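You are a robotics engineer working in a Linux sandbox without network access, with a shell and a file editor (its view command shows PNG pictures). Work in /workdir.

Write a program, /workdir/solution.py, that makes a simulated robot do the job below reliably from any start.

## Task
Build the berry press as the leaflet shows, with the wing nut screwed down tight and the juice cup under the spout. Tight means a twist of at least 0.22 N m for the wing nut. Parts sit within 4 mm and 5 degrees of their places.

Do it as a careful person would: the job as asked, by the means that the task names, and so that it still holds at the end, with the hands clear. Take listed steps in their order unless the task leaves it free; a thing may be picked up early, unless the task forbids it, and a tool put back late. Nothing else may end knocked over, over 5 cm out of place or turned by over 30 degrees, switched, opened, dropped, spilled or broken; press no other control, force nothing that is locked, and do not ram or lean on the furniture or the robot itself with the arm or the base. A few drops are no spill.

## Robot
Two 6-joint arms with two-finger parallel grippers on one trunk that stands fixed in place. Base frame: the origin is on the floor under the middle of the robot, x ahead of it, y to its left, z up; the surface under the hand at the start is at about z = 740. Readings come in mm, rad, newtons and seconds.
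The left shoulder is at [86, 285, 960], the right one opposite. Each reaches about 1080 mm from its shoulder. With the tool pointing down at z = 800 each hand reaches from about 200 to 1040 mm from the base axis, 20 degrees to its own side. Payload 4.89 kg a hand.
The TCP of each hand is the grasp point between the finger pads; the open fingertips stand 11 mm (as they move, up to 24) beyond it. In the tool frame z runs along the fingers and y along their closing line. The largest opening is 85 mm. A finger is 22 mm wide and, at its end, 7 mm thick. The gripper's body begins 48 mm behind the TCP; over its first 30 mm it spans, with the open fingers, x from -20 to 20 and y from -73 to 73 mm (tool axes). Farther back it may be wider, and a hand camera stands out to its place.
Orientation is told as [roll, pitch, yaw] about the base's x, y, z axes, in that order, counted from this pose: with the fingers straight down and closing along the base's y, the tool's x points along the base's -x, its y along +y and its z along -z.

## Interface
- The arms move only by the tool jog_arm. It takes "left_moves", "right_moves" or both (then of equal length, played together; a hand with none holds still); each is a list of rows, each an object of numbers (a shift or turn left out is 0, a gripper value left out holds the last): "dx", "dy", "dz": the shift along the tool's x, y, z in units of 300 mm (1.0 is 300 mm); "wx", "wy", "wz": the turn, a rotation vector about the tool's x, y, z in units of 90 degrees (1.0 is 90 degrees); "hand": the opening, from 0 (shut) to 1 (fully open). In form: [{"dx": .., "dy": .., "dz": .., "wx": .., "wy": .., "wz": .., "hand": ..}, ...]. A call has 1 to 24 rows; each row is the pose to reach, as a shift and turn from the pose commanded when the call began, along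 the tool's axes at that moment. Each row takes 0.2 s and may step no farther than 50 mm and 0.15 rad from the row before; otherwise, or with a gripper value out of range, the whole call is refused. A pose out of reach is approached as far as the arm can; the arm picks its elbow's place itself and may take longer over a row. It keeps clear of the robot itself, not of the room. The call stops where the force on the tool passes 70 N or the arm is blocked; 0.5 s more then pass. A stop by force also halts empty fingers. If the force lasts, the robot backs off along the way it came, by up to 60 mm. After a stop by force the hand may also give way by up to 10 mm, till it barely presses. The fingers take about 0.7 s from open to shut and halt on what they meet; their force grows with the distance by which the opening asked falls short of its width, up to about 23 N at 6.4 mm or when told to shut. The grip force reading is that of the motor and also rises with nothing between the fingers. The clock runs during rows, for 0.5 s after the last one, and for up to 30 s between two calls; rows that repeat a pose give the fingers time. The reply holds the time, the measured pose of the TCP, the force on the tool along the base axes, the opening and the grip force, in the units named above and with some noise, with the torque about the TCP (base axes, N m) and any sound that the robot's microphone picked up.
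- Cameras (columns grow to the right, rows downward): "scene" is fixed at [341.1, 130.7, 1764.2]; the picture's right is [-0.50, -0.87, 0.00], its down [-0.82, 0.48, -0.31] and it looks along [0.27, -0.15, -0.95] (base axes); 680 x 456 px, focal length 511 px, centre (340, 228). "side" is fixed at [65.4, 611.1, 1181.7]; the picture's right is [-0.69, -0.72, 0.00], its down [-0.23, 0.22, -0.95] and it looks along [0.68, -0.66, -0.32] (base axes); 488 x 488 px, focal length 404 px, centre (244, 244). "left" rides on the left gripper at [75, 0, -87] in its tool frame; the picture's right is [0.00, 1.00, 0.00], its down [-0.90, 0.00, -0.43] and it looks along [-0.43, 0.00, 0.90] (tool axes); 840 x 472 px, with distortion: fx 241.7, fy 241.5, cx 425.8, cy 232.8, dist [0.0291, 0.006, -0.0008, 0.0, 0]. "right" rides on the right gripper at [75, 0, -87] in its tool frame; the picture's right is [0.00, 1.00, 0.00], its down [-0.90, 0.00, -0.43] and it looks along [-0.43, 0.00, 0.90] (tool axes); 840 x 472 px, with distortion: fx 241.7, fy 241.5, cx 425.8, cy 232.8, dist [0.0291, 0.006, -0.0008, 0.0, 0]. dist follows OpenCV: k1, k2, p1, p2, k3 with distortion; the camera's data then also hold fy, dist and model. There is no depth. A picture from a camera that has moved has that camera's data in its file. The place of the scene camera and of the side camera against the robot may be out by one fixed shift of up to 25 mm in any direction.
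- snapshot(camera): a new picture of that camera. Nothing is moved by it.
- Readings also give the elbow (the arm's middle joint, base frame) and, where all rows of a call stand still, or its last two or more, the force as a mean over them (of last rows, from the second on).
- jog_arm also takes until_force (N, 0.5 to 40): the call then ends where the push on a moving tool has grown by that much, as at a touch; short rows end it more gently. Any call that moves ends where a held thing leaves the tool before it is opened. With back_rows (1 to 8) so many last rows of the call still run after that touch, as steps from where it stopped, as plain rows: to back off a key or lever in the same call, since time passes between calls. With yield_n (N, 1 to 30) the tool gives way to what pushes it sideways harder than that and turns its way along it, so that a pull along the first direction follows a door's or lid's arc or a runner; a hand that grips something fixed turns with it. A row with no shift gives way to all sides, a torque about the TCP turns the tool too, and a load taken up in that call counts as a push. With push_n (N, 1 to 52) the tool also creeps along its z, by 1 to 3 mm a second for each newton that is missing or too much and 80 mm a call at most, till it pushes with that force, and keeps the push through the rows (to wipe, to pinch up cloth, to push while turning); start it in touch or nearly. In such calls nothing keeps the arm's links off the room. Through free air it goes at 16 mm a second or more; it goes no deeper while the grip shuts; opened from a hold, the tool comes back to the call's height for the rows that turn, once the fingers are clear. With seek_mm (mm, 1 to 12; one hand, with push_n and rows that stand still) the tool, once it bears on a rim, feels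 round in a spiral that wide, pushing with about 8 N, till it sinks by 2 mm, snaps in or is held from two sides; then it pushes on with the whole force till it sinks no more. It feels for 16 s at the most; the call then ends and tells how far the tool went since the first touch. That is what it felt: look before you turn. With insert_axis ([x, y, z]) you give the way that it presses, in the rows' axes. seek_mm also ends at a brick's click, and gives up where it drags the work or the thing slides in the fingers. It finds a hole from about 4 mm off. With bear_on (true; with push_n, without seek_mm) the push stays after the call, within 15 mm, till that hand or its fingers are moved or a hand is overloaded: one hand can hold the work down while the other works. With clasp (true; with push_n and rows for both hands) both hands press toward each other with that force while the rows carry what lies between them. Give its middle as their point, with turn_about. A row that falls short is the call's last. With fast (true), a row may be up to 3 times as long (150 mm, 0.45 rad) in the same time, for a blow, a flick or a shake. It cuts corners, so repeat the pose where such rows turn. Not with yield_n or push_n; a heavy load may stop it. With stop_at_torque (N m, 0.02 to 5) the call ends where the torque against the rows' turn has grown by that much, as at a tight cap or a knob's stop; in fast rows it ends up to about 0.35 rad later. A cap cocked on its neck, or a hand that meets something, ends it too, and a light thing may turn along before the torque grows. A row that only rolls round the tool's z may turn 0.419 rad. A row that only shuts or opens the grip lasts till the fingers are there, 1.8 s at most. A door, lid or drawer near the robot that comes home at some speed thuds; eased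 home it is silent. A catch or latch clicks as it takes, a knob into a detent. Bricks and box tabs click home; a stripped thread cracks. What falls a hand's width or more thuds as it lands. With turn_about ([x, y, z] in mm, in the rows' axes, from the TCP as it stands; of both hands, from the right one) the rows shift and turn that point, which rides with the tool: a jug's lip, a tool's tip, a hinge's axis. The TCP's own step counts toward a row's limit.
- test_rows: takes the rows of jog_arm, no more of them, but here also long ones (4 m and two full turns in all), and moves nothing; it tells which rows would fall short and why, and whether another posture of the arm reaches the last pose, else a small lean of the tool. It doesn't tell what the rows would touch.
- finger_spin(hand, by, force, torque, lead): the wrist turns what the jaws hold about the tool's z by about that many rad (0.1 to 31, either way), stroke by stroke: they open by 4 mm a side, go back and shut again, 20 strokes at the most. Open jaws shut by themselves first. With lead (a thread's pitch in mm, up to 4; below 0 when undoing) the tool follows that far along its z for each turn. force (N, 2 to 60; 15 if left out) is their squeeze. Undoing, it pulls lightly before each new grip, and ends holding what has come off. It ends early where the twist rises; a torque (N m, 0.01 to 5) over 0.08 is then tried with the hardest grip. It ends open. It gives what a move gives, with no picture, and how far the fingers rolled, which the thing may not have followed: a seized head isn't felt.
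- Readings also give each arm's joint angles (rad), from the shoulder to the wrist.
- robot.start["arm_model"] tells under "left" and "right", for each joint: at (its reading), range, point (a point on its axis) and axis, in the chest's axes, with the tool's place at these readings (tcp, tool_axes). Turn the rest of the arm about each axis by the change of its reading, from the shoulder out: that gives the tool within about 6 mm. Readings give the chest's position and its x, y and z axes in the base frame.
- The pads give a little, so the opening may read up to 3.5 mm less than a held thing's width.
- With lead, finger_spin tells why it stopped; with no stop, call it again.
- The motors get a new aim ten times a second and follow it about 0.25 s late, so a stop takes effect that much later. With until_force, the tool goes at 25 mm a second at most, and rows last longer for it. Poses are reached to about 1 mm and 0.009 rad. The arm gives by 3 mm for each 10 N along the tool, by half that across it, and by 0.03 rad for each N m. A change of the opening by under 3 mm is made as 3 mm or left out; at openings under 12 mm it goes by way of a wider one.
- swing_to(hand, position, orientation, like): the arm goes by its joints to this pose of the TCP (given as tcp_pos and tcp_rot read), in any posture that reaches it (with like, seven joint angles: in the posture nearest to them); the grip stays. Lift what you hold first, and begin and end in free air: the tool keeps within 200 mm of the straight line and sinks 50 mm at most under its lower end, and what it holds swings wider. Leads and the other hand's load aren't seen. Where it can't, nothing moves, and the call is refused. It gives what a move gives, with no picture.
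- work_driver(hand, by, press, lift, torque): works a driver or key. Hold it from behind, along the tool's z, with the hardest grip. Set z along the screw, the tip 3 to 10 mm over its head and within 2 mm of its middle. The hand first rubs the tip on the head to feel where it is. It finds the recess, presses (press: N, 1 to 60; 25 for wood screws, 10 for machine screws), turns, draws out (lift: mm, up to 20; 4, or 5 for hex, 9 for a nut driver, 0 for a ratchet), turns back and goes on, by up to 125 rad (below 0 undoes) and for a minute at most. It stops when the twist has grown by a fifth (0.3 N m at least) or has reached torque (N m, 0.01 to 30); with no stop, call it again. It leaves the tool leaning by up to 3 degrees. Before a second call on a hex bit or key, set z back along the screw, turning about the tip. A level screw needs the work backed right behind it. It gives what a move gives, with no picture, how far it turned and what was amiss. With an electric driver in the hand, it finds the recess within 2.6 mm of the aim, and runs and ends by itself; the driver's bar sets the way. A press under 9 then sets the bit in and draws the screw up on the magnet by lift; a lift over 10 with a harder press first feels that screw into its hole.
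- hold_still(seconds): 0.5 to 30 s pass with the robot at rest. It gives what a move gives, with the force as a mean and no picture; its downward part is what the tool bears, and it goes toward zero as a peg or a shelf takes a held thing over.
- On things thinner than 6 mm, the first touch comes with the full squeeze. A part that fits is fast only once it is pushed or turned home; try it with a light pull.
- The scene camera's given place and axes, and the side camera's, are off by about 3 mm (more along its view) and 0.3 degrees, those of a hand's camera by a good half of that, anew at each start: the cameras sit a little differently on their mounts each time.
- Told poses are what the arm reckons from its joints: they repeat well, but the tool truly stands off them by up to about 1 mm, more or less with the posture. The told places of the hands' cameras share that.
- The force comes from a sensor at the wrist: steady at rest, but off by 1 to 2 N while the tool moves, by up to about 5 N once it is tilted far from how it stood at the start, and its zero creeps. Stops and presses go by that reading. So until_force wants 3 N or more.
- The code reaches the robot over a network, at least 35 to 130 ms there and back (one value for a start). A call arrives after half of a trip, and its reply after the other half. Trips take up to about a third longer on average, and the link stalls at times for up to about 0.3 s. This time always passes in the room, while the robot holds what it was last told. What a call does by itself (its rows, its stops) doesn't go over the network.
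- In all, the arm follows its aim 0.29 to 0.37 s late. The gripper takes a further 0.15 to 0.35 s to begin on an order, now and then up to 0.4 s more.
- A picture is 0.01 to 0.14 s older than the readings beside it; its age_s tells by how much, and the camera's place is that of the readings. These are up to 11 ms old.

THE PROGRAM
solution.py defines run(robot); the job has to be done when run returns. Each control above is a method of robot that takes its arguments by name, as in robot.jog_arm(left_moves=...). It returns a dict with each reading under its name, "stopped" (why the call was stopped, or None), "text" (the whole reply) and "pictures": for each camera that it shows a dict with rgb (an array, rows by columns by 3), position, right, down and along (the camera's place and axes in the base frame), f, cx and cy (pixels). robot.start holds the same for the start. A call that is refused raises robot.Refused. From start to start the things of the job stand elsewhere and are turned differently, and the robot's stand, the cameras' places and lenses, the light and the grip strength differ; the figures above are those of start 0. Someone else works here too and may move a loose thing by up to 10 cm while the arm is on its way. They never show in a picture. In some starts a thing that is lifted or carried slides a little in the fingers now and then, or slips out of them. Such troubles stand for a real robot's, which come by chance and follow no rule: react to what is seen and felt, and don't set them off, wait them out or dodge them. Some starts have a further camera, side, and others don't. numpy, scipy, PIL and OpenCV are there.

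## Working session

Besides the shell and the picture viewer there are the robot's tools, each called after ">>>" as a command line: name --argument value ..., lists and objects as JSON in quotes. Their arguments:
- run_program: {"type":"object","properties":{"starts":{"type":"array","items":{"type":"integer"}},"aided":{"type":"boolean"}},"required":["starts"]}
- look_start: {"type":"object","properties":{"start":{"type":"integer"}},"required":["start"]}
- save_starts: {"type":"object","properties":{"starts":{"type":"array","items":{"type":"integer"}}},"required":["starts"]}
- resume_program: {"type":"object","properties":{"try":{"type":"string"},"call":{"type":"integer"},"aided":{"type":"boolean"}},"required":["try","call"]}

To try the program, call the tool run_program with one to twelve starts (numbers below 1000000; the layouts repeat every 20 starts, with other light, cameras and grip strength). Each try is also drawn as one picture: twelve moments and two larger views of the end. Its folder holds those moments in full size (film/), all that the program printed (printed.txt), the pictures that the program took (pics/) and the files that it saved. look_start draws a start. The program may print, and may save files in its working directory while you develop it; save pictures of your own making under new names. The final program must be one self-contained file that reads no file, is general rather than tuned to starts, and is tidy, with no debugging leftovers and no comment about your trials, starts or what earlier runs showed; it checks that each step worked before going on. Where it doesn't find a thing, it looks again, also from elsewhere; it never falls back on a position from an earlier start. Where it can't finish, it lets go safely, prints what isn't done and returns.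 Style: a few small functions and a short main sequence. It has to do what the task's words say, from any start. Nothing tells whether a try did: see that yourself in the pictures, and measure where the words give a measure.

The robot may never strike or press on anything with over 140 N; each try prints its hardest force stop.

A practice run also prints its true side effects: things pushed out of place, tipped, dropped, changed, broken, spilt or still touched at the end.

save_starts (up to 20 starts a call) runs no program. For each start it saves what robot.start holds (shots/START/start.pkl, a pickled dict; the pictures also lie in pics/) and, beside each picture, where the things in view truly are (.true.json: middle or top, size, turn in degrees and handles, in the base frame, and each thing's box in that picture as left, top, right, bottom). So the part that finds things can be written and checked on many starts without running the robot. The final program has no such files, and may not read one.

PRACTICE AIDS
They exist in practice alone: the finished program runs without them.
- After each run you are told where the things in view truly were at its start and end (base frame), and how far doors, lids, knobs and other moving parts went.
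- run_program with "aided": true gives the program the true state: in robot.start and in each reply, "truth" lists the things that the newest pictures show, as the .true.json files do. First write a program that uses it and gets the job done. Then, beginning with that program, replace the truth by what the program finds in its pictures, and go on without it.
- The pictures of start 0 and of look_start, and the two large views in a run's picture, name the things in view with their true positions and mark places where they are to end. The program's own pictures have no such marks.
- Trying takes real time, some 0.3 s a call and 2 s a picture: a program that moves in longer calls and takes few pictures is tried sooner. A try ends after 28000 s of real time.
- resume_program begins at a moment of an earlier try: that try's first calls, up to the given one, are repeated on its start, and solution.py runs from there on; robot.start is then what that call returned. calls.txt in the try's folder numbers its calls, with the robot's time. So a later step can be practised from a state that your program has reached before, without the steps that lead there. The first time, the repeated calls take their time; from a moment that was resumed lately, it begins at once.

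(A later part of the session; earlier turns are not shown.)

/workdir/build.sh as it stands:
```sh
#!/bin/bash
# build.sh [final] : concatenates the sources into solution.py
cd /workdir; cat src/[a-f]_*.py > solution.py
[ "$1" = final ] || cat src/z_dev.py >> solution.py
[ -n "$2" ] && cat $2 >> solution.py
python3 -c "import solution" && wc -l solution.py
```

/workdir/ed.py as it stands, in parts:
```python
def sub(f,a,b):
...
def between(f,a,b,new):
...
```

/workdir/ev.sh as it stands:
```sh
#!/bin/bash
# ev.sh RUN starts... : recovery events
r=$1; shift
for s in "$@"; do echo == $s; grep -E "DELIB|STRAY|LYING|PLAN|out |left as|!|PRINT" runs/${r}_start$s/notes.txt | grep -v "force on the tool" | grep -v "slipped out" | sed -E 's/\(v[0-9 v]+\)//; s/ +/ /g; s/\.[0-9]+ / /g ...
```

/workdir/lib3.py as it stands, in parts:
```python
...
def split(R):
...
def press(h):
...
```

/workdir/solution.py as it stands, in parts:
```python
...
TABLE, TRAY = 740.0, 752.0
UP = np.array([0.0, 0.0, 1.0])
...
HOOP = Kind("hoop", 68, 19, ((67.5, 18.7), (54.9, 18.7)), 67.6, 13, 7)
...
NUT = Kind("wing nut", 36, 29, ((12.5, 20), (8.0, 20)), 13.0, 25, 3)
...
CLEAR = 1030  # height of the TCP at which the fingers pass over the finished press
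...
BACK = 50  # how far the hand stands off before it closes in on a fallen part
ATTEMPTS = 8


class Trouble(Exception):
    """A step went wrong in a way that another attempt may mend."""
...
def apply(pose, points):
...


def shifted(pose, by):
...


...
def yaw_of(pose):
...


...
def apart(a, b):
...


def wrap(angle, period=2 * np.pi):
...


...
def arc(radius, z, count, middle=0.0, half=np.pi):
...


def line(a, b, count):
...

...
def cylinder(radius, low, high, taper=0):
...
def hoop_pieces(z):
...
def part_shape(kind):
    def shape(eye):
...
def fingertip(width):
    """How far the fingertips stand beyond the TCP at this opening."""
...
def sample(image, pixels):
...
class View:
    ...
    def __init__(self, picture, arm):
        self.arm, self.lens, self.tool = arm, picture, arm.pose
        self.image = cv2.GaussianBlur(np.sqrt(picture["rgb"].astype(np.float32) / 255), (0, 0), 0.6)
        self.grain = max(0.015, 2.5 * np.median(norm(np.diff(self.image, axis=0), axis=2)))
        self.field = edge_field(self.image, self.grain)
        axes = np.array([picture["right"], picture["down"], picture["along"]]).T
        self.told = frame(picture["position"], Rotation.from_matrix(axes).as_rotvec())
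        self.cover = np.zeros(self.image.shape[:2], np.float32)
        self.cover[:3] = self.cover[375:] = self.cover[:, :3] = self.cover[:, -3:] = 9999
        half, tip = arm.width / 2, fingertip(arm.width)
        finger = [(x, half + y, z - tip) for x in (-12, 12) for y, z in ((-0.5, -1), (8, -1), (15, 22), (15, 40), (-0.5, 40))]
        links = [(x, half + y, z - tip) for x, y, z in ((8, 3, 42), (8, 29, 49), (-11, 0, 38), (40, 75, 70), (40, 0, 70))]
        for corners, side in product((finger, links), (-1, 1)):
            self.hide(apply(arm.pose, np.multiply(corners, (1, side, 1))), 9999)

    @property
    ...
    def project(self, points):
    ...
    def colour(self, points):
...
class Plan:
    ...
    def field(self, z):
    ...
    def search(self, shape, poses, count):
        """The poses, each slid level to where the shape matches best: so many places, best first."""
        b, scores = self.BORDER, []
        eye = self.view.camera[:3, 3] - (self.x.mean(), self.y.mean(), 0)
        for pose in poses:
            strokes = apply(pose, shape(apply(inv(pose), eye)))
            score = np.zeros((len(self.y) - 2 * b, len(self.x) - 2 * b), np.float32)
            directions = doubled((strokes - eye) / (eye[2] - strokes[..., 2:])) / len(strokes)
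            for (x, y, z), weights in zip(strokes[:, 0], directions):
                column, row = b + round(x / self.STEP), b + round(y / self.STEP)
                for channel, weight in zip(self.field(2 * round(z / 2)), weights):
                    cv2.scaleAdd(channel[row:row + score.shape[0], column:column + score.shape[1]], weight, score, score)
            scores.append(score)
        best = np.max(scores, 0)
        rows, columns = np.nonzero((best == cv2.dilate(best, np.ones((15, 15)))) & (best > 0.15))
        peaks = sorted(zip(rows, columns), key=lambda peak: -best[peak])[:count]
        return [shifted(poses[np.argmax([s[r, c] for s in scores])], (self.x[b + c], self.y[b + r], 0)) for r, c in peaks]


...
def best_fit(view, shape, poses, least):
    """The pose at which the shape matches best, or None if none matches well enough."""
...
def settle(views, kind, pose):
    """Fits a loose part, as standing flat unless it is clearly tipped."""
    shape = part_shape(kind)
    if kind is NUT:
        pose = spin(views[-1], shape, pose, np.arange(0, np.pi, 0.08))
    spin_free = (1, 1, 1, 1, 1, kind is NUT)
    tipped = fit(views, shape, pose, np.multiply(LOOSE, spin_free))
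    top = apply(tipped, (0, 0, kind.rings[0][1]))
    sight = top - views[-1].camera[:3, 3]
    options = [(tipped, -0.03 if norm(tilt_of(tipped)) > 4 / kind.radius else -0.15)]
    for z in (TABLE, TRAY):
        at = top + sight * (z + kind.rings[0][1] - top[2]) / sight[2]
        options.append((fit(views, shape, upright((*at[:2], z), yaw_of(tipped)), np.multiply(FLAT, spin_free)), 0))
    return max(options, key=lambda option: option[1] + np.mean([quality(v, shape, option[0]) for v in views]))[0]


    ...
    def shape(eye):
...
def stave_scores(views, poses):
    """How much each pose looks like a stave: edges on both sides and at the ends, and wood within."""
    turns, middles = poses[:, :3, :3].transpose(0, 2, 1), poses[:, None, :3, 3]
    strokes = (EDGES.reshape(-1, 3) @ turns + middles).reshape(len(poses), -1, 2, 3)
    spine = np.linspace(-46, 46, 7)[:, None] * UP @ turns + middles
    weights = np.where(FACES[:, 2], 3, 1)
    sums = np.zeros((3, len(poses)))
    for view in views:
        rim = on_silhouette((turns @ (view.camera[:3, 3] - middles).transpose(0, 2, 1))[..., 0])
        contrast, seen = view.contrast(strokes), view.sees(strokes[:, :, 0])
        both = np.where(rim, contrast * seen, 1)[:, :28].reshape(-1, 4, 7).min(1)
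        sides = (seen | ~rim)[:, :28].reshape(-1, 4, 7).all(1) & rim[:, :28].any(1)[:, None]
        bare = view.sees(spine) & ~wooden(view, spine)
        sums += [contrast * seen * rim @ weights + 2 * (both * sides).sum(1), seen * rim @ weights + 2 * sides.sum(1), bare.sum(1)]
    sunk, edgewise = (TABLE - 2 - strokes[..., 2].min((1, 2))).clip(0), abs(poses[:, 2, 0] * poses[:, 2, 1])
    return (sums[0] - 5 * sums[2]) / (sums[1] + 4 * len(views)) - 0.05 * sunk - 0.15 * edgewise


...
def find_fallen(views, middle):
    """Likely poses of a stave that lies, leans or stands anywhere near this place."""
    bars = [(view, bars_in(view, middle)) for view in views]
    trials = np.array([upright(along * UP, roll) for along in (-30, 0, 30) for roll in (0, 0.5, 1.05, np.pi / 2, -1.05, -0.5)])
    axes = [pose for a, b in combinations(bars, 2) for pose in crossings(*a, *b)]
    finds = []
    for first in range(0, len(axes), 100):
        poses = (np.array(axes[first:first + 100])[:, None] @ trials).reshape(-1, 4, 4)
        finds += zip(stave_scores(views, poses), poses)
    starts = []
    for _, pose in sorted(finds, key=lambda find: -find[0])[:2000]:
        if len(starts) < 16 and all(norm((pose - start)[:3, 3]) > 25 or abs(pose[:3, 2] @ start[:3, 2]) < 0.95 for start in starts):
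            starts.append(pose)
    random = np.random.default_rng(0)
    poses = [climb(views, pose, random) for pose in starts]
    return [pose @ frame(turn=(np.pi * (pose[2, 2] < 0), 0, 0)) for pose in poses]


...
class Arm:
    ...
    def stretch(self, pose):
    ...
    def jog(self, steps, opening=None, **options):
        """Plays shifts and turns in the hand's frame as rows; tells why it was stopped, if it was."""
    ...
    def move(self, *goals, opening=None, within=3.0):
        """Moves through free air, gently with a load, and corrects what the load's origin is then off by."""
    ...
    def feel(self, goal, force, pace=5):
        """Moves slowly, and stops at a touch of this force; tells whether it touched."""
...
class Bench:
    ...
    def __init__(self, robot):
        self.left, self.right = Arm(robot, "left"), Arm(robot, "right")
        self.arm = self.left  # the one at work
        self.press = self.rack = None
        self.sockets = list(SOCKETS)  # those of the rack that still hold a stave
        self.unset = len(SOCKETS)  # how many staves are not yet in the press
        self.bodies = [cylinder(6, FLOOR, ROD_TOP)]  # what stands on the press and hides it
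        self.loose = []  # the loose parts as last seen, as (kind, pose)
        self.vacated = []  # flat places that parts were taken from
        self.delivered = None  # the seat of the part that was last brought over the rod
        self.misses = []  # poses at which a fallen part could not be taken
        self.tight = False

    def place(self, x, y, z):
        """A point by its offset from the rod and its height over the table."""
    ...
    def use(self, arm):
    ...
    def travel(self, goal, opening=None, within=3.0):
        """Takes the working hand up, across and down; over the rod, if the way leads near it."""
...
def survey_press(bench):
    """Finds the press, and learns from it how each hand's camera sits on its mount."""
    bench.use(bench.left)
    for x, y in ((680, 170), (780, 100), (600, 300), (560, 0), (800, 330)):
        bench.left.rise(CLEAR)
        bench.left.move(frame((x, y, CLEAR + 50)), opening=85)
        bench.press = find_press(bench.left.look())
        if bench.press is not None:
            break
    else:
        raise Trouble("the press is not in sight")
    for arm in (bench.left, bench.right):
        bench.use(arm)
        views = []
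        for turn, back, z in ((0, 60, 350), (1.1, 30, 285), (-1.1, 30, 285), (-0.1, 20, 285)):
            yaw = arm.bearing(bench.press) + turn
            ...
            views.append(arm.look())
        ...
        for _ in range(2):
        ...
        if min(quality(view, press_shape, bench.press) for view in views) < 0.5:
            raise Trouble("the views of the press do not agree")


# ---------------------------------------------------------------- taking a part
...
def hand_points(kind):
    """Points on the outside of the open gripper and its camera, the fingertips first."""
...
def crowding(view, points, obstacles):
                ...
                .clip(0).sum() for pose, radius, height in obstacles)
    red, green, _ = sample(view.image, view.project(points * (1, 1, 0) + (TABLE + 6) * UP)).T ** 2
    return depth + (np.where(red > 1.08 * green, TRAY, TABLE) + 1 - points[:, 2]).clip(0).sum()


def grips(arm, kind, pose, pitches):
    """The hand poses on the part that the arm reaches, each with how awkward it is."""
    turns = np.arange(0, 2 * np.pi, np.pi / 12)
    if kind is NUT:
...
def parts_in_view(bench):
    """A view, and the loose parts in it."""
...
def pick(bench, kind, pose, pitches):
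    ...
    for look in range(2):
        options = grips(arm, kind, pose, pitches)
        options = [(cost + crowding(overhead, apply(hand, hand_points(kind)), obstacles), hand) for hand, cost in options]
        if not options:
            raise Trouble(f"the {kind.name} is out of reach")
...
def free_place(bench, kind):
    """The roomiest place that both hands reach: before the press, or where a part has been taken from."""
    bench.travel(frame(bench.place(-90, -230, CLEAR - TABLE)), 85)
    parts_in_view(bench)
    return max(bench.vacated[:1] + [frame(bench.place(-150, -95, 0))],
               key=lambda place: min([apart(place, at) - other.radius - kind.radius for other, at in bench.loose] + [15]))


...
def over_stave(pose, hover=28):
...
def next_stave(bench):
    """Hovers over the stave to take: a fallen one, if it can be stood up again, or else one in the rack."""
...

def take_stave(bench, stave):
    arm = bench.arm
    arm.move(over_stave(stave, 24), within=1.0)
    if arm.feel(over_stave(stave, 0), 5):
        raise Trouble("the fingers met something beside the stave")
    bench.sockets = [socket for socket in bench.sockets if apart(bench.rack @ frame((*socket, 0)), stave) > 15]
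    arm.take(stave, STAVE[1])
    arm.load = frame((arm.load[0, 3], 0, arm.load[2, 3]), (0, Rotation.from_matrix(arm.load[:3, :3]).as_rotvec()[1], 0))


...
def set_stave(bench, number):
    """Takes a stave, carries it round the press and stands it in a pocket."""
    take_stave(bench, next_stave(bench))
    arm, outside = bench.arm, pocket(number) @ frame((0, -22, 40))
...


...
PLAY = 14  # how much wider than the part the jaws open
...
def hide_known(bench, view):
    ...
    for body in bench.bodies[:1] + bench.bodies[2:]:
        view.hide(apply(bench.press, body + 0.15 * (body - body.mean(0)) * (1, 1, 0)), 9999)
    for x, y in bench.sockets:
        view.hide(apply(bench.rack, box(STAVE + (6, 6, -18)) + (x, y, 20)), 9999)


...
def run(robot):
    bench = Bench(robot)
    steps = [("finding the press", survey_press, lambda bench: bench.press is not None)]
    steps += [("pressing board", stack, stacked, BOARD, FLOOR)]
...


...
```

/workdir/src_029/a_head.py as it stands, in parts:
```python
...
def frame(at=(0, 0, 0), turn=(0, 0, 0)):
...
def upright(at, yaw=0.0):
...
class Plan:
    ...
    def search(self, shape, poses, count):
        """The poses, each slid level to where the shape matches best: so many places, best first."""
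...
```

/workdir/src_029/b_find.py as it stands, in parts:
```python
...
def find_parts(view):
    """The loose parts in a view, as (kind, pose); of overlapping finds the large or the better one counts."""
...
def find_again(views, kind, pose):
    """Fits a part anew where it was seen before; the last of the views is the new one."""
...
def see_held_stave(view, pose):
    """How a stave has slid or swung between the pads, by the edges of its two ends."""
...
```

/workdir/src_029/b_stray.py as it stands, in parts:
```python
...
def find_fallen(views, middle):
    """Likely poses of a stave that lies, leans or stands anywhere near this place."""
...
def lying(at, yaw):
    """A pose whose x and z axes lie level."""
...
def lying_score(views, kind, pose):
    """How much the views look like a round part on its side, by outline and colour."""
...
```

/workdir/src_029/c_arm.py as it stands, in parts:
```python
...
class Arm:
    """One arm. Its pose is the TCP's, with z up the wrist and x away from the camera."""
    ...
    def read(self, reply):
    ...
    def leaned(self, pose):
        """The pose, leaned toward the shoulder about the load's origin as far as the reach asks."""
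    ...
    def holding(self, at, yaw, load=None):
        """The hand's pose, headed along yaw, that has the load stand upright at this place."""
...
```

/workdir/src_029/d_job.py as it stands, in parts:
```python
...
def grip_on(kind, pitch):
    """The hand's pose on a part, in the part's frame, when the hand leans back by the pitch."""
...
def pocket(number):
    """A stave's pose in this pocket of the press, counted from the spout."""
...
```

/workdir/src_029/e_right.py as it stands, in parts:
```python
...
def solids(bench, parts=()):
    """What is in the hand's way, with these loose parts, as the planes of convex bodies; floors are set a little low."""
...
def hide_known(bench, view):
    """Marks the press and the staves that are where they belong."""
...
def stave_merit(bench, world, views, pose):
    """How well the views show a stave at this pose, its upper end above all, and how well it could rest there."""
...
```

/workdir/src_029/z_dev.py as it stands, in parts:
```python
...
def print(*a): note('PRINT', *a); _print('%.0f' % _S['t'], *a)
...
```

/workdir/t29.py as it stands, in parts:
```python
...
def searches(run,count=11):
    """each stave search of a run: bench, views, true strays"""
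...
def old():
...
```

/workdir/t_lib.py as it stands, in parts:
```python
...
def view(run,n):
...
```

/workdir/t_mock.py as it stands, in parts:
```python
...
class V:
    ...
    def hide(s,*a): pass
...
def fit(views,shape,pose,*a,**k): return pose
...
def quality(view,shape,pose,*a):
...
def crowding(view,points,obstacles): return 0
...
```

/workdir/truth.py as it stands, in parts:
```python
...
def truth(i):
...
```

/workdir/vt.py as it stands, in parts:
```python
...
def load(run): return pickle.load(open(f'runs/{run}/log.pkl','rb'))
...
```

View /workdir/v/o.png

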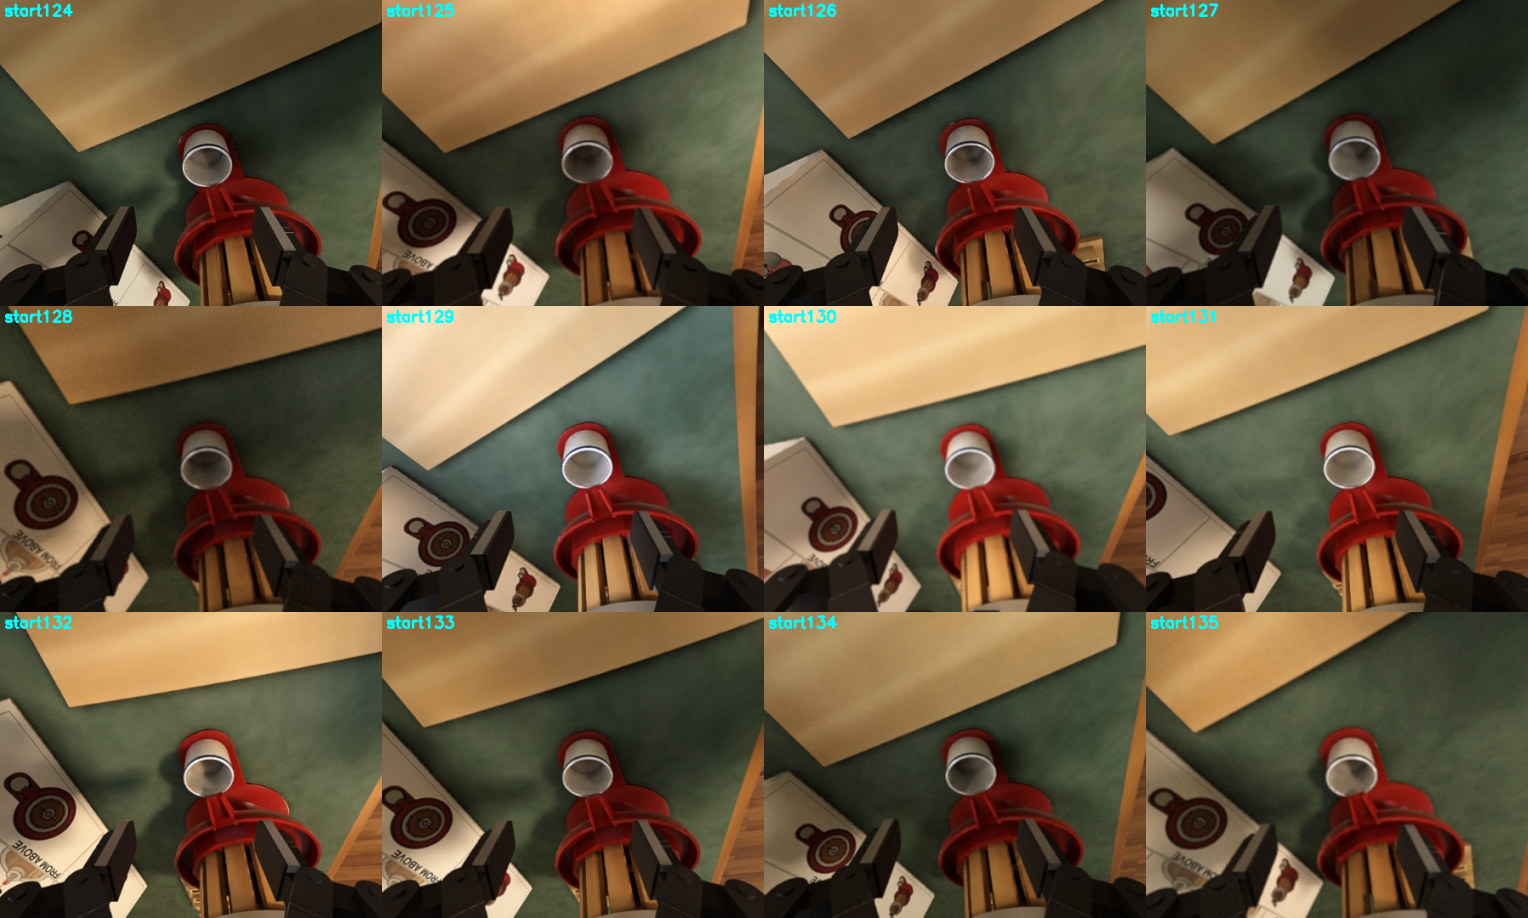

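```bash
cd /workdir && cat > t38.py <<'E'
import sys,glob,pickle,re,numpy as np
for d in sorted(glob.glob(f'runs/{sys.argv[1]}_start*')):
    T=pickle.load(open(d+'/trace.pkl','rb')); N=open(d+'/notes.txt').read().split('\n')
    k=[i for i,l in enumerate(N) if 'torque grew' in l][-1]; n0=int(N[k].split()[0]); n1=int(N[k+1].split()[0])
    tz=[r['left_ft_torque'][2] for r in T[n0-4:n1+1] if 'time' in r]
    nut=[l for l in N[k:] if ' shape ' in l]
    fits=[l for l in N if 'fit' in l]; pr=[float(x) for x in re.findall(r'-?\d+\.\d+',[l for l in fits if 'press_' in l][-1].split('[')[1])[:4]]
    cup=[float(x) for x in re.findall(r'-?\d+\.\d+',fits[-1].split('[')[1])[:2]]
    off=np.array(cup)-pr[:2]-136.3*np.array([np.cos(pr[3]),np.sin(pr[3])])
    print(d[-8:],'strokes',sum('release' in l and ' 9[78]' and re.search(r' (97|98)\d\.\d y',l) is not None for l in N[k-25:k]),'tz',tz[0],tz[-3:], 'nut',nut[0].split('shape')[1][:48],'cup off %.1f'%np.hypot(*off))
E
python3 t38.py 029; grep -c . runs/029_start124/calls.txt; for s in 124 126 127 128 134 135; do ./ev.sh 029 $s; done
```

```text
start124 strokes 12 tz -0.01 [0.33, -0.03, -0.02] nut  0.61 OK [766.9 93.2 953.8 y0.194 t-0.006,0.008] cup off 1.9
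start125 strokes 13 tz -0.02 [0.34, -0.02, -0.02] nut  0.64 OK [596.3 91.4 952.4 y0.309 t-0.001,0.010] cup off 0.4
start126 strokes 12 tz -0.02 [0.37, -0.03, -0.06] nut  0.65 OK [651.0 147.6 956.2 y0.021 t-0.002,-0.00 cup off 1.4
start127 strokes 12 tz 0.0 [0.32, 0.01, -0.01] nut  0.65 OK [775.6 108.4 953.2 y0.256 t-0.006,0.016 cup off 0.6
start128 strokes 13 tz 0.01 [0.35, 0.02, 0.0] nut  0.53 OK [711.8 114.4 955.4 y0.282 t0.010,-0.018 cup off 0.5
start129 strokes 12 tz -0.02 [0.33, -0.02, -0.03] nut  0.55 OK [790.1 159.2 949.9 y0.239 t0.005,-0.030 cup off 1.2
start130 strokes 13 tz 0.01 [0.41, 0.0, -0.02] nut  0.62 OK [599.8 150.4 955.2 y0.340 t0.013,-0.022 cup off 1.1
start131 strokes 12 tz 0.01 [0.31, 0.0, -0.02] nut  0.70 OK [671.4 218.3 953.4 y0.377 t0.017,-0.040 cup off 0.9
start132 strokes 12 tz -0.01 [0.34, -0.01, -0.02] nut  0.60 OK [847.2 110.9 953.9 y-0.429 t0.004,0.000 cup off 1.4
start133 strokes 12 tz -0.01 [0.32, 0.01, -0.01] nut  0.56 OK [735.6 70.0 948.8 y0.200 t0.003,-0.002] cup off 0.4
start134 strokes 13 tz 0.0 [0.34, 0.02, 0.01] nut  0.54 OK [637.2 91.0 952.9 y0.285 t0.001,0.006] cup off 0.8
start135 strokes 12 tz 0.02 [0.35, 0.01, -0.02] nut  0.69 OK [827.7 183.7 953.4 y0.228 t0.013,0.009] cup off 1.9
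530
== 124
 341 621 PRINT Trouble: the spacer is no longer where it was seen
 486 923 ! left [765.2, 93.6, 980.2] F [-0.8, 0.2, 1.1] w 24 stopped in row 5 (left hand): the torque grew by the amount asked; the
 530 996 PRINT The press is built.
== 126
 308 523 ! right [678.5, -146.8, 834.2] F [0.2, 0.0, 0.1] w 8 stopped in row 7 (right hand): the held thing left the tool; the comma
 508 898 ! left [651.0, 148.3, 980.1] F [2.0, -0.7, 0.2] w 24 stopped in row 4 (left hand): the torque grew by the amount asked; the
 559 976 PRINT The press is built.
== 127
 328 577 PRINT Trouble: the spacer is no longer where it was seen
 480 876 ! left [773.7, 109.3, 980.9] F [0.0, 1.0, 0.7] w 24 stopped in row 5 (left hand): the torque grew by the amount asked; the
 523 946 PRINT The press is built.
== 128
 218 383 ! left [765.7, 62.2, 960.1] F [-0.9, -0.3, 0.2] w 0 heard: thud / stopped in row 21 (left hand): the held thing left the tool; the comma
 241 411 STRAY <884 -45 749 az1 el6 roll-180> 0 
 241 411 PLAN right w 22 c8 [880 -57 765 y-1 t0.604,-0.187] -> <620 -4 795 az0 el90 roll0> [605 -13 805 y0 t0.524,-0.907]
 248 452 out [0.0, 0.0, 4.0]
 257 475 left as <620 -4 739 az2 el89 roll57>
 285 517 STRAY <589 -22 745 az0 el0 roll-178> 0 
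 285 517 PLAN right w 22 c15 [563 -38 767 y0 t0.293,-0.441] -> <620 -4 795 az0 el90 roll0> [639 -15 824 y-0 t0.524,0.907]
 292 558 out [0.0, 0.0, 4.0]
 302 581 left as <620 -4 740 az-0 el89 roll-174>
 569 1090 ! left [711.0, 114.5, 980.5] F [-0.3, 0.1, 1.9] w 24 stopped in row 5 (left hand): the torque grew by the amount asked; the
 611 1158 PRINT The press is built.
== 134
 285 500 PRINT Trouble: the spacer is no longer where it was seen
 481 886 ! left [637.1, 90.2, 980.5] F [0.6, -0.4, 1.2] w 24 stopped in row 5 (left hand): the torque grew by the amount asked; the
 527 957 PRINT The press is built.
== 135
 265 473 PRINT Trouble: the hoop is no longer where it was seen
 501 945 ! left [828.3, 182.9, 980.2] F [1.1, 0.8, 0.8] w 24 stopped in row 6 (left hand): the torque grew by the amount asked; the
 546 1017 PRINT The press is built.
```

```bash
cd /workdir && cat ed.py && awk 'length>120 {print FILENAME":"FNR": "$0}' src/[a-f]_*.py; cat > o.py <<'E'
exec(open('t_lib.py').read())
from truth import truth
class R: pass
for i in range(20):
    r=R(); r.start=pickle.load(open(f'shots/{i}/start.pkl','rb')); T=truth(i); arm=Arm(r,'left'); press=upright((*T['rod'],740),T['yaw']); out=[]
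    for n in range(12):
        g=press@pocket(n); arm.load=frame((0,0,-118)); h=arm.leaned(arm.holding((*g[:2,3],820),0)); rad=(g-press)[:3,3]*(1,1,0)/55.8
        out.append(-h[:3,2]@rad)
    if np.abs(out).max()>0.001: print(i,np.round(out,3))
E
python3 o.py
```

```text
def sub(f,a,b):
    f='/workdir/'+f; s=open(f).read(); assert s.count(a)==1,(f,a,s.count(a)); open(f,'w').write(s.replace(a,b))
def between(f,a,b,new):
    f='/workdir/'+f; s=open(f).read(); i=s.index(a); j=s.index(b,i) if b else len(s); open(f,'w').write(s[:i]+new+s[j:])
A,B,S,C,D,E,F,Z=['src/'+n+'.py' for n in 'a_head b_find b_stray c_arm d_job e_right f_run z_dev'.split()]
src/a_head.py:149:     ridge = [line((13, y, 18.5), (30, y, 28), 4) for y in (-2.8, 2.8)] + [line((30, y, 28), (36, y, 24), 1) for y in (-2.8, 2.8)]
src/a_head.py:228:         finger = [(x, half + y, z - tip) for x in (-12, 12) for y, z in ((-0.5, -1), (8, -1), (15, 22), (15, 40), (-0.5, 40))]
src/a_head.py:229:         links = [(x, half + y, z - tip) for x, y, z in ((8, 3, 42), (8, 29, 49), (-11, 0, 38), (40, 75, 70), (40, 0, 70))]
src/a_head.py:321:                     cv2.scaleAdd(channel[row:row + score.shape[0], column:column + score.shape[1]], weight, score, score)
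src/a_head.py:326:         return [shifted(poses[np.argmax([s[r, c] for s in scores])], (self.x[b + c], self.y[b + r], 0)) for r, c in peaks]
src/b_find.py:26:     """The ways a part may stand: flat on the table or the tray, or tipped over the tray's edge or, if large, another part."""
src/b_find.py:83:     pose = max(poses, key=lambda p: np.mean([quality(v, part_shape(kind), p) for v in views]) - 0.2 * (apart(p, pose) > 5))
src/b_find.py:102:     trials = np.array(list(product(np.arange(-2.5, 2.6, 0.5), [0], range(-14, 7), [0], np.arange(-0.13, 0.131, 0.005), [0])))
src/b_stray.py:64:         sums += [contrast * seen * rim @ weights + 2 * (both * sides).sum(1), seen * rim @ weights + 2 * sides.sum(1), bare.sum(1)]
src/b_stray.py:118:     trials = np.array([upright(along * UP, roll) for along in (-30, 0, 30) for roll in (0, 0.5, 1.05, np.pi / 2, -1.05, -0.5)])
src/b_stray.py:126:         if len(starts) < 16 and all(norm((pose - start)[:3, 3]) > 25 or abs(pose[:3, 2] @ start[:3, 2]) < 0.95 for start in starts):
src/b_stray.py:140:     skin = apply(pose, np.vstack([arc(kind.foot, z, 5, np.pi / 2, 0.7)[:, 0] for z in np.linspace(-0.3, 0.1, 3) * kind.height]))
src/d_job.py:138:     depth = sum(np.minimum(radius + 6 - norm(points[:, :2] - pose[:2, 3], axis=1), pose[2, 3] + height + 4 - points[:, 2])
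src/d_job.py:152:             yield hand, 25 * pitch + 3 * abs(yaw_of(hand) - yaw_of(arm.pose)) + 12 * (kind is NUT) * abs(wrap(turn, np.pi))
src/d_job.py:202:         options = [(cost + crowding(overhead, apply(hand, hand_points(kind)), obstacles), hand) for hand, cost in options]
src/d_job.py:251:                key=lambda place: min([apart(place, at) - other.radius - kind.radius for other, at in bench.loose] + [15]))
src/d_job.py:264:             if norm(pose[:2, 3] - arm.base[:2]) < 960 + 80 * (arm is bench.right) and any(grips(arm, kind, pose, pitches)):
src/d_job.py:340:     pose = best_fit(view, shape, [fit([view], shape, guess, (1, 1, 2, 0.03, 0.03, 0.05 * (kind is NUT)))], 0.42 if kind is NUT else 0.46)
src/d_job.py:348:             bench.bodies += hoop_pieces(seat) if kind is HOOP else [cylinder(kind.foot + 1, seat, seat + kind.rings[0][1])]
src/d_job.py:420:     way = [(*here[:2, 3], low), (here[0, 3], bench.press[1, 3] + 140, low)] if here[1, 3] > bench.press[1, 3] + 165 else []
src/d_job.py:438:         stir = [np.r_[min(a, 2.5) * np.cos(a), min(a, 2.5) * np.sin(a), -4, 0, 0, 0] for a in np.arange(1, 19) * np.pi / 6]
src/e_right.py:10:     """What is in the hand's way, with these loose parts, as the planes of convex bodies; floors are set a little low."""
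src/e_right.py:37:     half = [(x, (width + PLAY) / 2 + radius, z - fingertip(width), radius) for radius, z, out in finger for x in {-out, 0, out}]
src/e_right.py:91:     way = [back * hand[:3, 2] + rise * UP for back, rise in ((0, 0), (12, 0), (28, 0), (BACK, 0), (BACK, 35), (BACK, 80))]
src/e_right.py:185:         way = [shift * far / norm(shift) for far in np.arange(4, norm(shift), 8)] + [shift + z * UP for z in range(4, 100, 8)]
12 [0.    0.027 0.05  0.017 0.    0.    0.    0.    0.    0.    0.    0.   ]
```

```bash
cd /workdir && cat > o.py <<'E'
from ed import *
# --- behaviour
sub(D,'''def take_stave(bench, stave):
    arm = bench.arm
    arm.move(over_stave(stave, 24), within=1.0)
    if arm.feel(over_stave(stave, 0), 5):
''','''def take_stave(bench, stave, goal):
    """Grips a stave by its top; less deep if the hand will have to lean toward the rod to reach the goal."""
    arm = bench.arm
    leaning = arm.stretch(over_stave(goal, 18)) > arm.STRETCH + 2
    arm.move(over_stave(stave, 24), within=1.0)
    if arm.feel(over_stave(stave, 7 * leaning), 5):
''')
sub(D,"take_stave(bench, next_stave(bench))","take_stave(bench, next_stave(bench), bench.press @ pocket(number))")
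sub(D,'''    arm.load = frame((arm.load[0, 3], 0, arm.load[2, 3]), (0, Rotation.from_matrix(arm.load[:3, :3]).as_rotvec()[1], 0))
''','''    swing = Rotation.from_matrix(arm.load[:3, :3]).as_rotvec()[1]
    arm.load = frame(arm.load[:3, 3] * (1, 0, 1), (0, swing, 0))  # the pads centre it and set it square
''')
sub(D,"        self.tight = False\n","        self.surveyed = self.tight = False\n")
sub(D,'''        bench.use(arm)
        views = []
        for turn, back''','''        bench.use(arm)
        views, arm.mount = [], np.eye(4)
        for turn, back''')
sub(D,'''            raise Trouble("the views of the press do not agree")
''','''            raise Trouble("the views of the press do not agree")
    bench.surveyed = True
''')
sub(F,"lambda bench: bench.press is not None","lambda bench: bench.surveyed")
# --- long lines
sub(A,'''    ridge = [line((13, y, 18.5), (30, y, 28), 4) for y in (-2.8, 2.8)] + [line((30, y, 28), (36, y, 24), 1) for y in (-2.8, 2.8)]
''','''    ridge = [line((13, y, 18.5), (30, y, 28), 4) for y in (-2.8, 2.8)]
    ridge += [line((30, y, 28), (36, y, 24), 1) for y in (-2.8, 2.8)]
''')
sub(A,'''        half, tip = arm.width / 2, fingertip(arm.width)
        finger = [(x, half + y, z - tip) for x in (-12, 12) for y, z in ((-0.5, -1), (8, -1), (15, 22), (15, 40), (-0.5, 40))]
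        links = [(x, half + y, z - tip) for x, y, z in ((8, 3, 42), (8, 29, 49), (-11, 0, 38), (40, 75, 70), (40, 0, 70))]
        for corners, side in product((finger, links), (-1, 1)):
            self.hide(apply(arm.pose, np.multiply(corners, (1, side, 1))), 9999)
''','''        tip = np.array([0, arm.width / 2, -fingertip(arm.width)])
        finger = [(x, y, z) for x in (-12, 12) for y, z in ((-0.5, -1), (8, -1), (15, 22), (15, 40), (-0.5, 40))]
        links = [(8, 3, 42), (8, 29, 49), (-11, 0, 38), (40, 75, 70), (40, 0, 70)]
        for corners, side in product((finger, links), (-1, 1)):
            self.hide(apply(arm.pose, (tip + corners) * (1, side, 1)), HIDDEN)
''')
sub(A,"self.cover[:, -3:] = 9999","self.cover[:, -3:] = HIDDEN")
sub(A,'''ATTEMPTS = 8
''','''HIDDEN = 9999  # a cover of this height hides everything
ATTEMPTS = 8
''')
sub(E,"(1, 1, 0)), 9999)","(1, 1, 0)), HIDDEN)"); sub(E,"(x, y, 20)), 9999)","(x, y, 20)), HIDDEN)")
sub(A,'''                for channel, weight in zip(self.field(2 * round(z / 2)), weights):
                    cv2.scaleAdd(channel[row:row + score.shape[0], column:column + score.shape[1]], weight, score, score)
''','''                window = np.s_[row:row + score.shape[0], column:column + score.shape[1]]
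                for channel, weight in zip(self.field(2 * round(z / 2)), weights):
                    cv2.scaleAdd(channel[window], weight, score, score)
''')
sub(A,'''        return [shifted(poses[np.argmax([s[r, c] for s in scores])], (self.x[b + c], self.y[b + r], 0)) for r, c in peaks]
''','''        return [shifted(poses[np.argmax([score[r, c] for score in scores])], (self.x[b + c], self.y[b + r], 0))
                for r, c in peaks]
''')
sub(B,"The ways a part may stand: flat on the table or the tray, or tipped over the tray's edge or, if large, another part.","The ways a part may stand: flat on the table or the tray, or tipped over the tray's edge or another part.")
sub(B,'''    pose = max(poses, key=lambda p: np.mean([quality(v, part_shape(kind), p) for v in views]) - 0.2 * (apart(p, pose) > 5))
    if quality(views[-1], part_shape(kind), pose, 0.2) < 0.42:
''','''    shape = part_shape(kind)
    pose = max(poses, key=lambda p: np.mean([quality(view, shape, p) for view in views]) - 0.2 * (apart(p, pose) > 5))
    if quality(views[-1], shape, pose, 0.2) < 0.42:
''')
sub(B,'''    trials = np.array(list(product(np.arange(-2.5, 2.6, 0.5), [0], range(-14, 7), [0], np.arange(-0.13, 0.131, 0.005), [0])))
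''','''    slips = product(np.arange(-2.5, 2.6, 0.5), range(-14, 7), np.arange(-0.13, 0.131, 0.005))
    trials = np.array([(x, 0, z, 0, swing, 0) for x, z, swing in slips])
''')
sub(S,'''    sums = np.zeros((3, len(poses)))
''','''    score, count = 0, 0
''')
sub(S,'''        sums += [contrast * seen * rim @ weights + 2 * (both * sides).sum(1), seen * rim @ weights + 2 * sides.sum(1), bare.sum(1)]
''','''        score += contrast * seen * rim @ weights + 2 * (both * sides).sum(1) - 5 * bare.sum(1)
        count += seen * rim @ weights + 2 * sides.sum(1) + 4
''')
sub(S,"(sums[0] - 5 * sums[2]) / (sums[1] + 4 * len(views))","score / count")
sub(S,'''    trials = np.array([upright(along * UP, roll) for along in (-30, 0, 30) for roll in (0, 0.5, 1.05, np.pi / 2, -1.05, -0.5)])
''','''    trials = np.array([upright(along * UP, k * np.pi / 6) for along in (-30, 0, 30) for k in range(-2, 4)])
''')
between(S,"    starts = []\n","    random = np.random","""    guesses = []
    for _, pose in sorted(finds, key=lambda find: -find[0])[:2000]:
        if all(norm((pose - other)[:3, 3]) > 25 or abs(pose[:3, 2] @ other[:3, 2]) < 0.95 for other in guesses):
            guesses = (guesses + [pose])[:16]
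""")
sub(S,"random) for pose in starts]","random) for pose in guesses]")
sub(S,'''    skin = apply(pose, np.vstack([arc(kind.foot, z, 5, np.pi / 2, 0.7)[:, 0] for z in np.linspace(-0.3, 0.1, 3) * kind.height]))
    red, green, blue = np.mean([view.colour(skin) for view in views], 0)
''','''    skin = np.vstack([arc(kind.foot, share * kind.height, 5, np.pi / 2, 0.7)[:, 0] for share in (-0.3, -0.1, 0.1)])
    red, green, blue = np.mean([view.colour(apply(pose, skin)) for view in views], 0)
''')
sub(D,'''    depth = sum(np.minimum(radius + 6 - norm(points[:, :2] - pose[:2, 3], axis=1), pose[2, 3] + height + 4 - points[:, 2])
                .clip(0).sum() for pose, radius, height in obstacles)
    red, green, _ = sample(view.image, view.project(points * (1, 1, 0) + (TABLE + 6) * UP)).T ** 2
    return depth + (np.where(red > 1.08 * green, TRAY, TABLE) + 1 - points[:, 2]).clip(0).sum()
''','''    red, green, _ = sample(view.image, view.project(points * (1, 1, 0) + (TABLE + 6) * UP)).T ** 2
    depth = (np.where(red > 1.08 * green, TRAY, TABLE) + 1 - points[:, 2]).clip(0).sum()
    for pose, radius, height in obstacles:
        local = points - pose[:3, 3]
        depth += np.minimum(radius + 6 - norm(local[:, :2], axis=1), height + 4 - local[:, 2]).clip(0).sum()
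    return depth
''')
sub(D,'''            yield hand, 25 * pitch + 3 * abs(yaw_of(hand) - yaw_of(arm.pose)) + 12 * (kind is NUT) * abs(wrap(turn, np.pi))
''','''            askew = abs(wrap(turn, np.pi)) if kind is NUT else 0
            yield hand, 25 * pitch + 3 * abs(yaw_of(hand) - yaw_of(arm.pose)) + 12 * askew
''')
sub(D,'''        options = grips(arm, kind, pose, pitches)
        options = [(cost + crowding(overhead, apply(hand, hand_points(kind)), obstacles), hand) for hand, cost in options]
''','''        options = [(cost + crowding(overhead, apply(hand, hand_points(kind)), obstacles), hand)
                   for hand, cost in grips(arm, kind, pose, pitches)]
''')
sub(D,'''    bench.travel(frame(bench.place(-90, -230, CLEAR - TABLE)), 85)
    parts_in_view(bench)
    return max(bench.vacated[:1] + [frame(bench.place(-150, -95, 0))],
               key=lambda place: min([apart(place, at) - other.radius - kind.radius for other, at in bench.loose] + [15]))
''','''    def room(place):
        return min([apart(place, at) - other.radius - kind.radius for other, at in bench.loose] + [15])

    bench.travel(frame(bench.place(-90, -230, CLEAR - TABLE)), 85)
    parts_in_view(bench)
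    return max(bench.vacated[:1] + [frame(bench.place(-150, -95, 0))], key=room)
''')
sub(D,'''            if norm(pose[:2, 3] - arm.base[:2]) < 960 + 80 * (arm is bench.right) and any(grips(arm, kind, pose, pitches)):
''','''            near = norm(pose[:2, 3] - arm.base[:2]) < (1040 if arm is bench.right else 960)
            if near and any(grips(arm, kind, pose, pitches)):
''')
sub(D,'''    pose = best_fit(view, shape, [fit([view], shape, guess, (1, 1, 2, 0.03, 0.03, 0.05 * (kind is NUT)))], 0.42 if kind is NUT else 0.46)
''','''    pose = fit([view], shape, guess, (1, 1, 2, 0.03, 0.03, 0.05 * (kind is NUT)))
    pose = best_fit(view, shape, [pose], 0.42 if kind is NUT else 0.46)
''')
sub(D,'''            bench.bodies += hoop_pieces(seat) if kind is HOOP else [cylinder(kind.foot + 1, seat, seat + kind.rings[0][1])]
''','''            top = seat + kind.rings[0][1]
            bench.bodies += hoop_pieces(seat) if kind is HOOP else [cylinder(kind.foot + 1, seat, top)]
''')
sub(D,'''    way = [(*here[:2, 3], low), (here[0, 3], bench.press[1, 3] + 140, low)] if here[1, 3] > bench.press[1, 3] + 165 else []
    way += [(*(way[-1][:2] if way else here[:2, 3]), high)]
''','''    (x, y), edge = here[:2, 3], bench.press[1, 3] + 140
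    way = [(x, y, low), (x, edge, low), (x, edge, high)] if y > edge + 25 else [(x, y, high)]
''')
sub(D,'''        stir = [np.r_[min(a, 2.5) * np.cos(a), min(a, 2.5) * np.sin(a), -4, 0, 0, 0] for a in np.arange(1, 19) * np.pi / 6]
        arm.jog(stir + [np.r_[0, 0, -4, 0, 0, 0]] * 2)
''','''        spiral = [min(a, 2.5) * np.array([np.cos(a), np.sin(a)]) for a in np.arange(1, 19) * np.pi / 6]
        arm.jog([np.r_[aside, -4, 0, 0, 0] for aside in spiral + [(0, 0), (0, 0)]])
''')
sub(E,"What is in the hand's way, with these loose parts, as the planes of convex bodies; floors are set a little low.","What is in the hand's way, with these loose parts, as the planes of convex bodies; floors lie a little low.")
sub(E,'''    half = [(x, (width + PLAY) / 2 + radius, z - fingertip(width), radius) for radius, z, out in finger for x in {-out, 0, out}]
''','''    half = [(x, (width + PLAY) / 2 + radius, z - fingertip(width), radius)
            for radius, z, out in finger for x in {-out, 0, out}]
''')
sub(E,'''    way = [back * hand[:3, 2] + rise * UP for back, rise in ((0, 0), (12, 0), (28, 0), (BACK, 0), (BACK, 35), (BACK, 80))]
''','''    way = [back * hand[:3, 2] for back in (0, 12, 28)] + [BACK * hand[:3, 2] + rise * UP for rise in (0, 35, 80)]
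''')
sub(E,'''        way = [shift * far / norm(shift) for far in np.arange(4, norm(shift), 8)] + [shift + z * UP for z in range(4, 100, 8)]
''','''        way = [shift * far / norm(shift) for far in np.arange(4, norm(shift), 8)]
        way += [shift + z * UP for z in range(4, 100, 8)]
''')
E
python3 o.py && ./build.sh && awk 'length>120 {print FILENAME":"FNR": "$0}' src/[a-f]_*.py; python3 t_mock.py 0 12 15 && cat t29.py | head -30; python3 -m pyflakes solution.py 2>/dev/null | head
```

```text
1782 solution.py
The press is built.
0 sim 834 calls 381 pics 107 cpu 1.9 (np.float64(12.5), "stack['washer', 202]")
The press is built.
12 sim 846 calls 383 pics 107 cpu 2.2 (np.float64(12.8), "stack['washer', 202]")
The press is built.
15 sim 896 calls 406 pics 111 cpu 2.2 (np.float64(12.7), "stack['washer', 202]")
exec(open('t23.py').read().split("if __name__")[0].replace('exec(open(\'t10.py\').read().split("','')) if False else None
exec(open('t10.py').read().split("if __name__")[0])
ORDER=(6,5,7,4,8,3,9,2,10,1,11,0)
class R0:
    def __init__(s,i): s.start=pickle.load(open(f'shots/{i%20}/start.pkl','rb'))
def searches(run,count=11):
    """each stave search of a run: bench, views, true strays"""
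    L=open(f'runs/{run}/notes.txt').read().split('\n'); T=pickle.load(open(f'runs/{run}/trace.pkl','rb')); V=[d['n'] for d in pickle.load(open(f'runs/{run}/views.pkl','rb'))]
    press=rack=None; done=[]; taken=[]; cur=None; last=None
    for l in L:
        m=re.search(r'fit v(\d+) (\S+) ([-0-9.]+) OK '+PAT,l)
        if m:
            p=P(m.group(4))
            if m.group(2)=='press_': press=p
            if m.group(2)=='<lambd' and p[2,3]==752: rack=p
        if '> achieve' in l: cur=l.split()[-1]
        if '======== True' in l and cur.isdigit() and rack is not None: done.append(int(cur))
        if ' take [' in l and rack is not None:
            h=P(re.search(PAT,l).group(1)); taken+=[s for s in SOCKETS if apart(rack@frame((*s,0)),h)<6 and h[2,3]>860]
        if 'STRAY' in l or 'fallen stave is not in sight' in l:
            n=int(l.split()[0]); ns=[k for k in V if k<=n][-count:]
            b=Bench(R0(int(run.split('start')[1]))); b.press,b.rack=press,rack; b.sockets=[s for s in SOCKETS if s not in taken]; b.unset=12-len(done)
            b.bodies.append(cylinder(49.8,84,118)); b.bodies+=[apply(pocket(k)@frame((0,0,22)),box(STAVE+(2,2,-22))) for k in done]
            known=[apply(rack,(*s,55)) for s in b.sockets]+[apply(press@pocket(k),(0,0,55)) for k in done]
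            tr={tuple(t['centre']):t for k in ns for t in T[k-1].get('truth') or [] if t['name']=='stave' and min([norm(q-t['centre']) for q in known]+[99])>6}
            key=(len(taken),len(done),tuple(np.round(np.array(list(tr)).mean(0)/8)) if tr else None)
            if key==last: continue
            last=key; vs=[view(run,k) for k in ns]
            yield b,vs,list(tr.values()),'STRAY' in l
def old():
```

```bash
cd /workdir && cat > o.py <<'E'
exec(open('t29.py').read().split("def old()")[0])
for b,vs,tr,_ in searches('029_start128',10):
    for v in vs: hide_known(b,v)
    t=time.time(); w=solids(b); f=sorted([(stave_merit(b,w,vs,p),p) for p in find_fallen(vs,b.place(0,110,0))],key=lambda f:-f[0]); print([(round(m,2),p[:3,3].round()) for m,p in f[:2]],time.time()-t)
v=view('029_start124',504); ps=find_parts(v); print([(k.name,fp(p)) for k,p in ps]); k,p=ps[0]
print(crowding(v,apply(p@grip_on(k,.28),hand_points(k)),[(shifted(p,(0,50,0)),28,42)]), lying_score([v],k,lying(p[:3,3],0)), fp(find_again([v],k,p)))
v=view('029_start132',182); print(fp(inv(v.arm.pose)@see_held_stave(v,v.arm.pose@v.arm.load)))
E
python3 o.py
```

```text
[(np.float64(0.71), array([886., -46., 743.])), (np.float64(0.24), array([684., 298., 774.]))] 21.640480041503906
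[('cup', '[627.0 -332.8 752.0 y0.000 t0.000,0.000]')]
156.41053880988588 0.06345035366486207 [627.0 -332.8 752.0 y0.000 t0.000,0.000]
[1.2 0.8 -118.3 y0.000 t0.008,-0.010]
```

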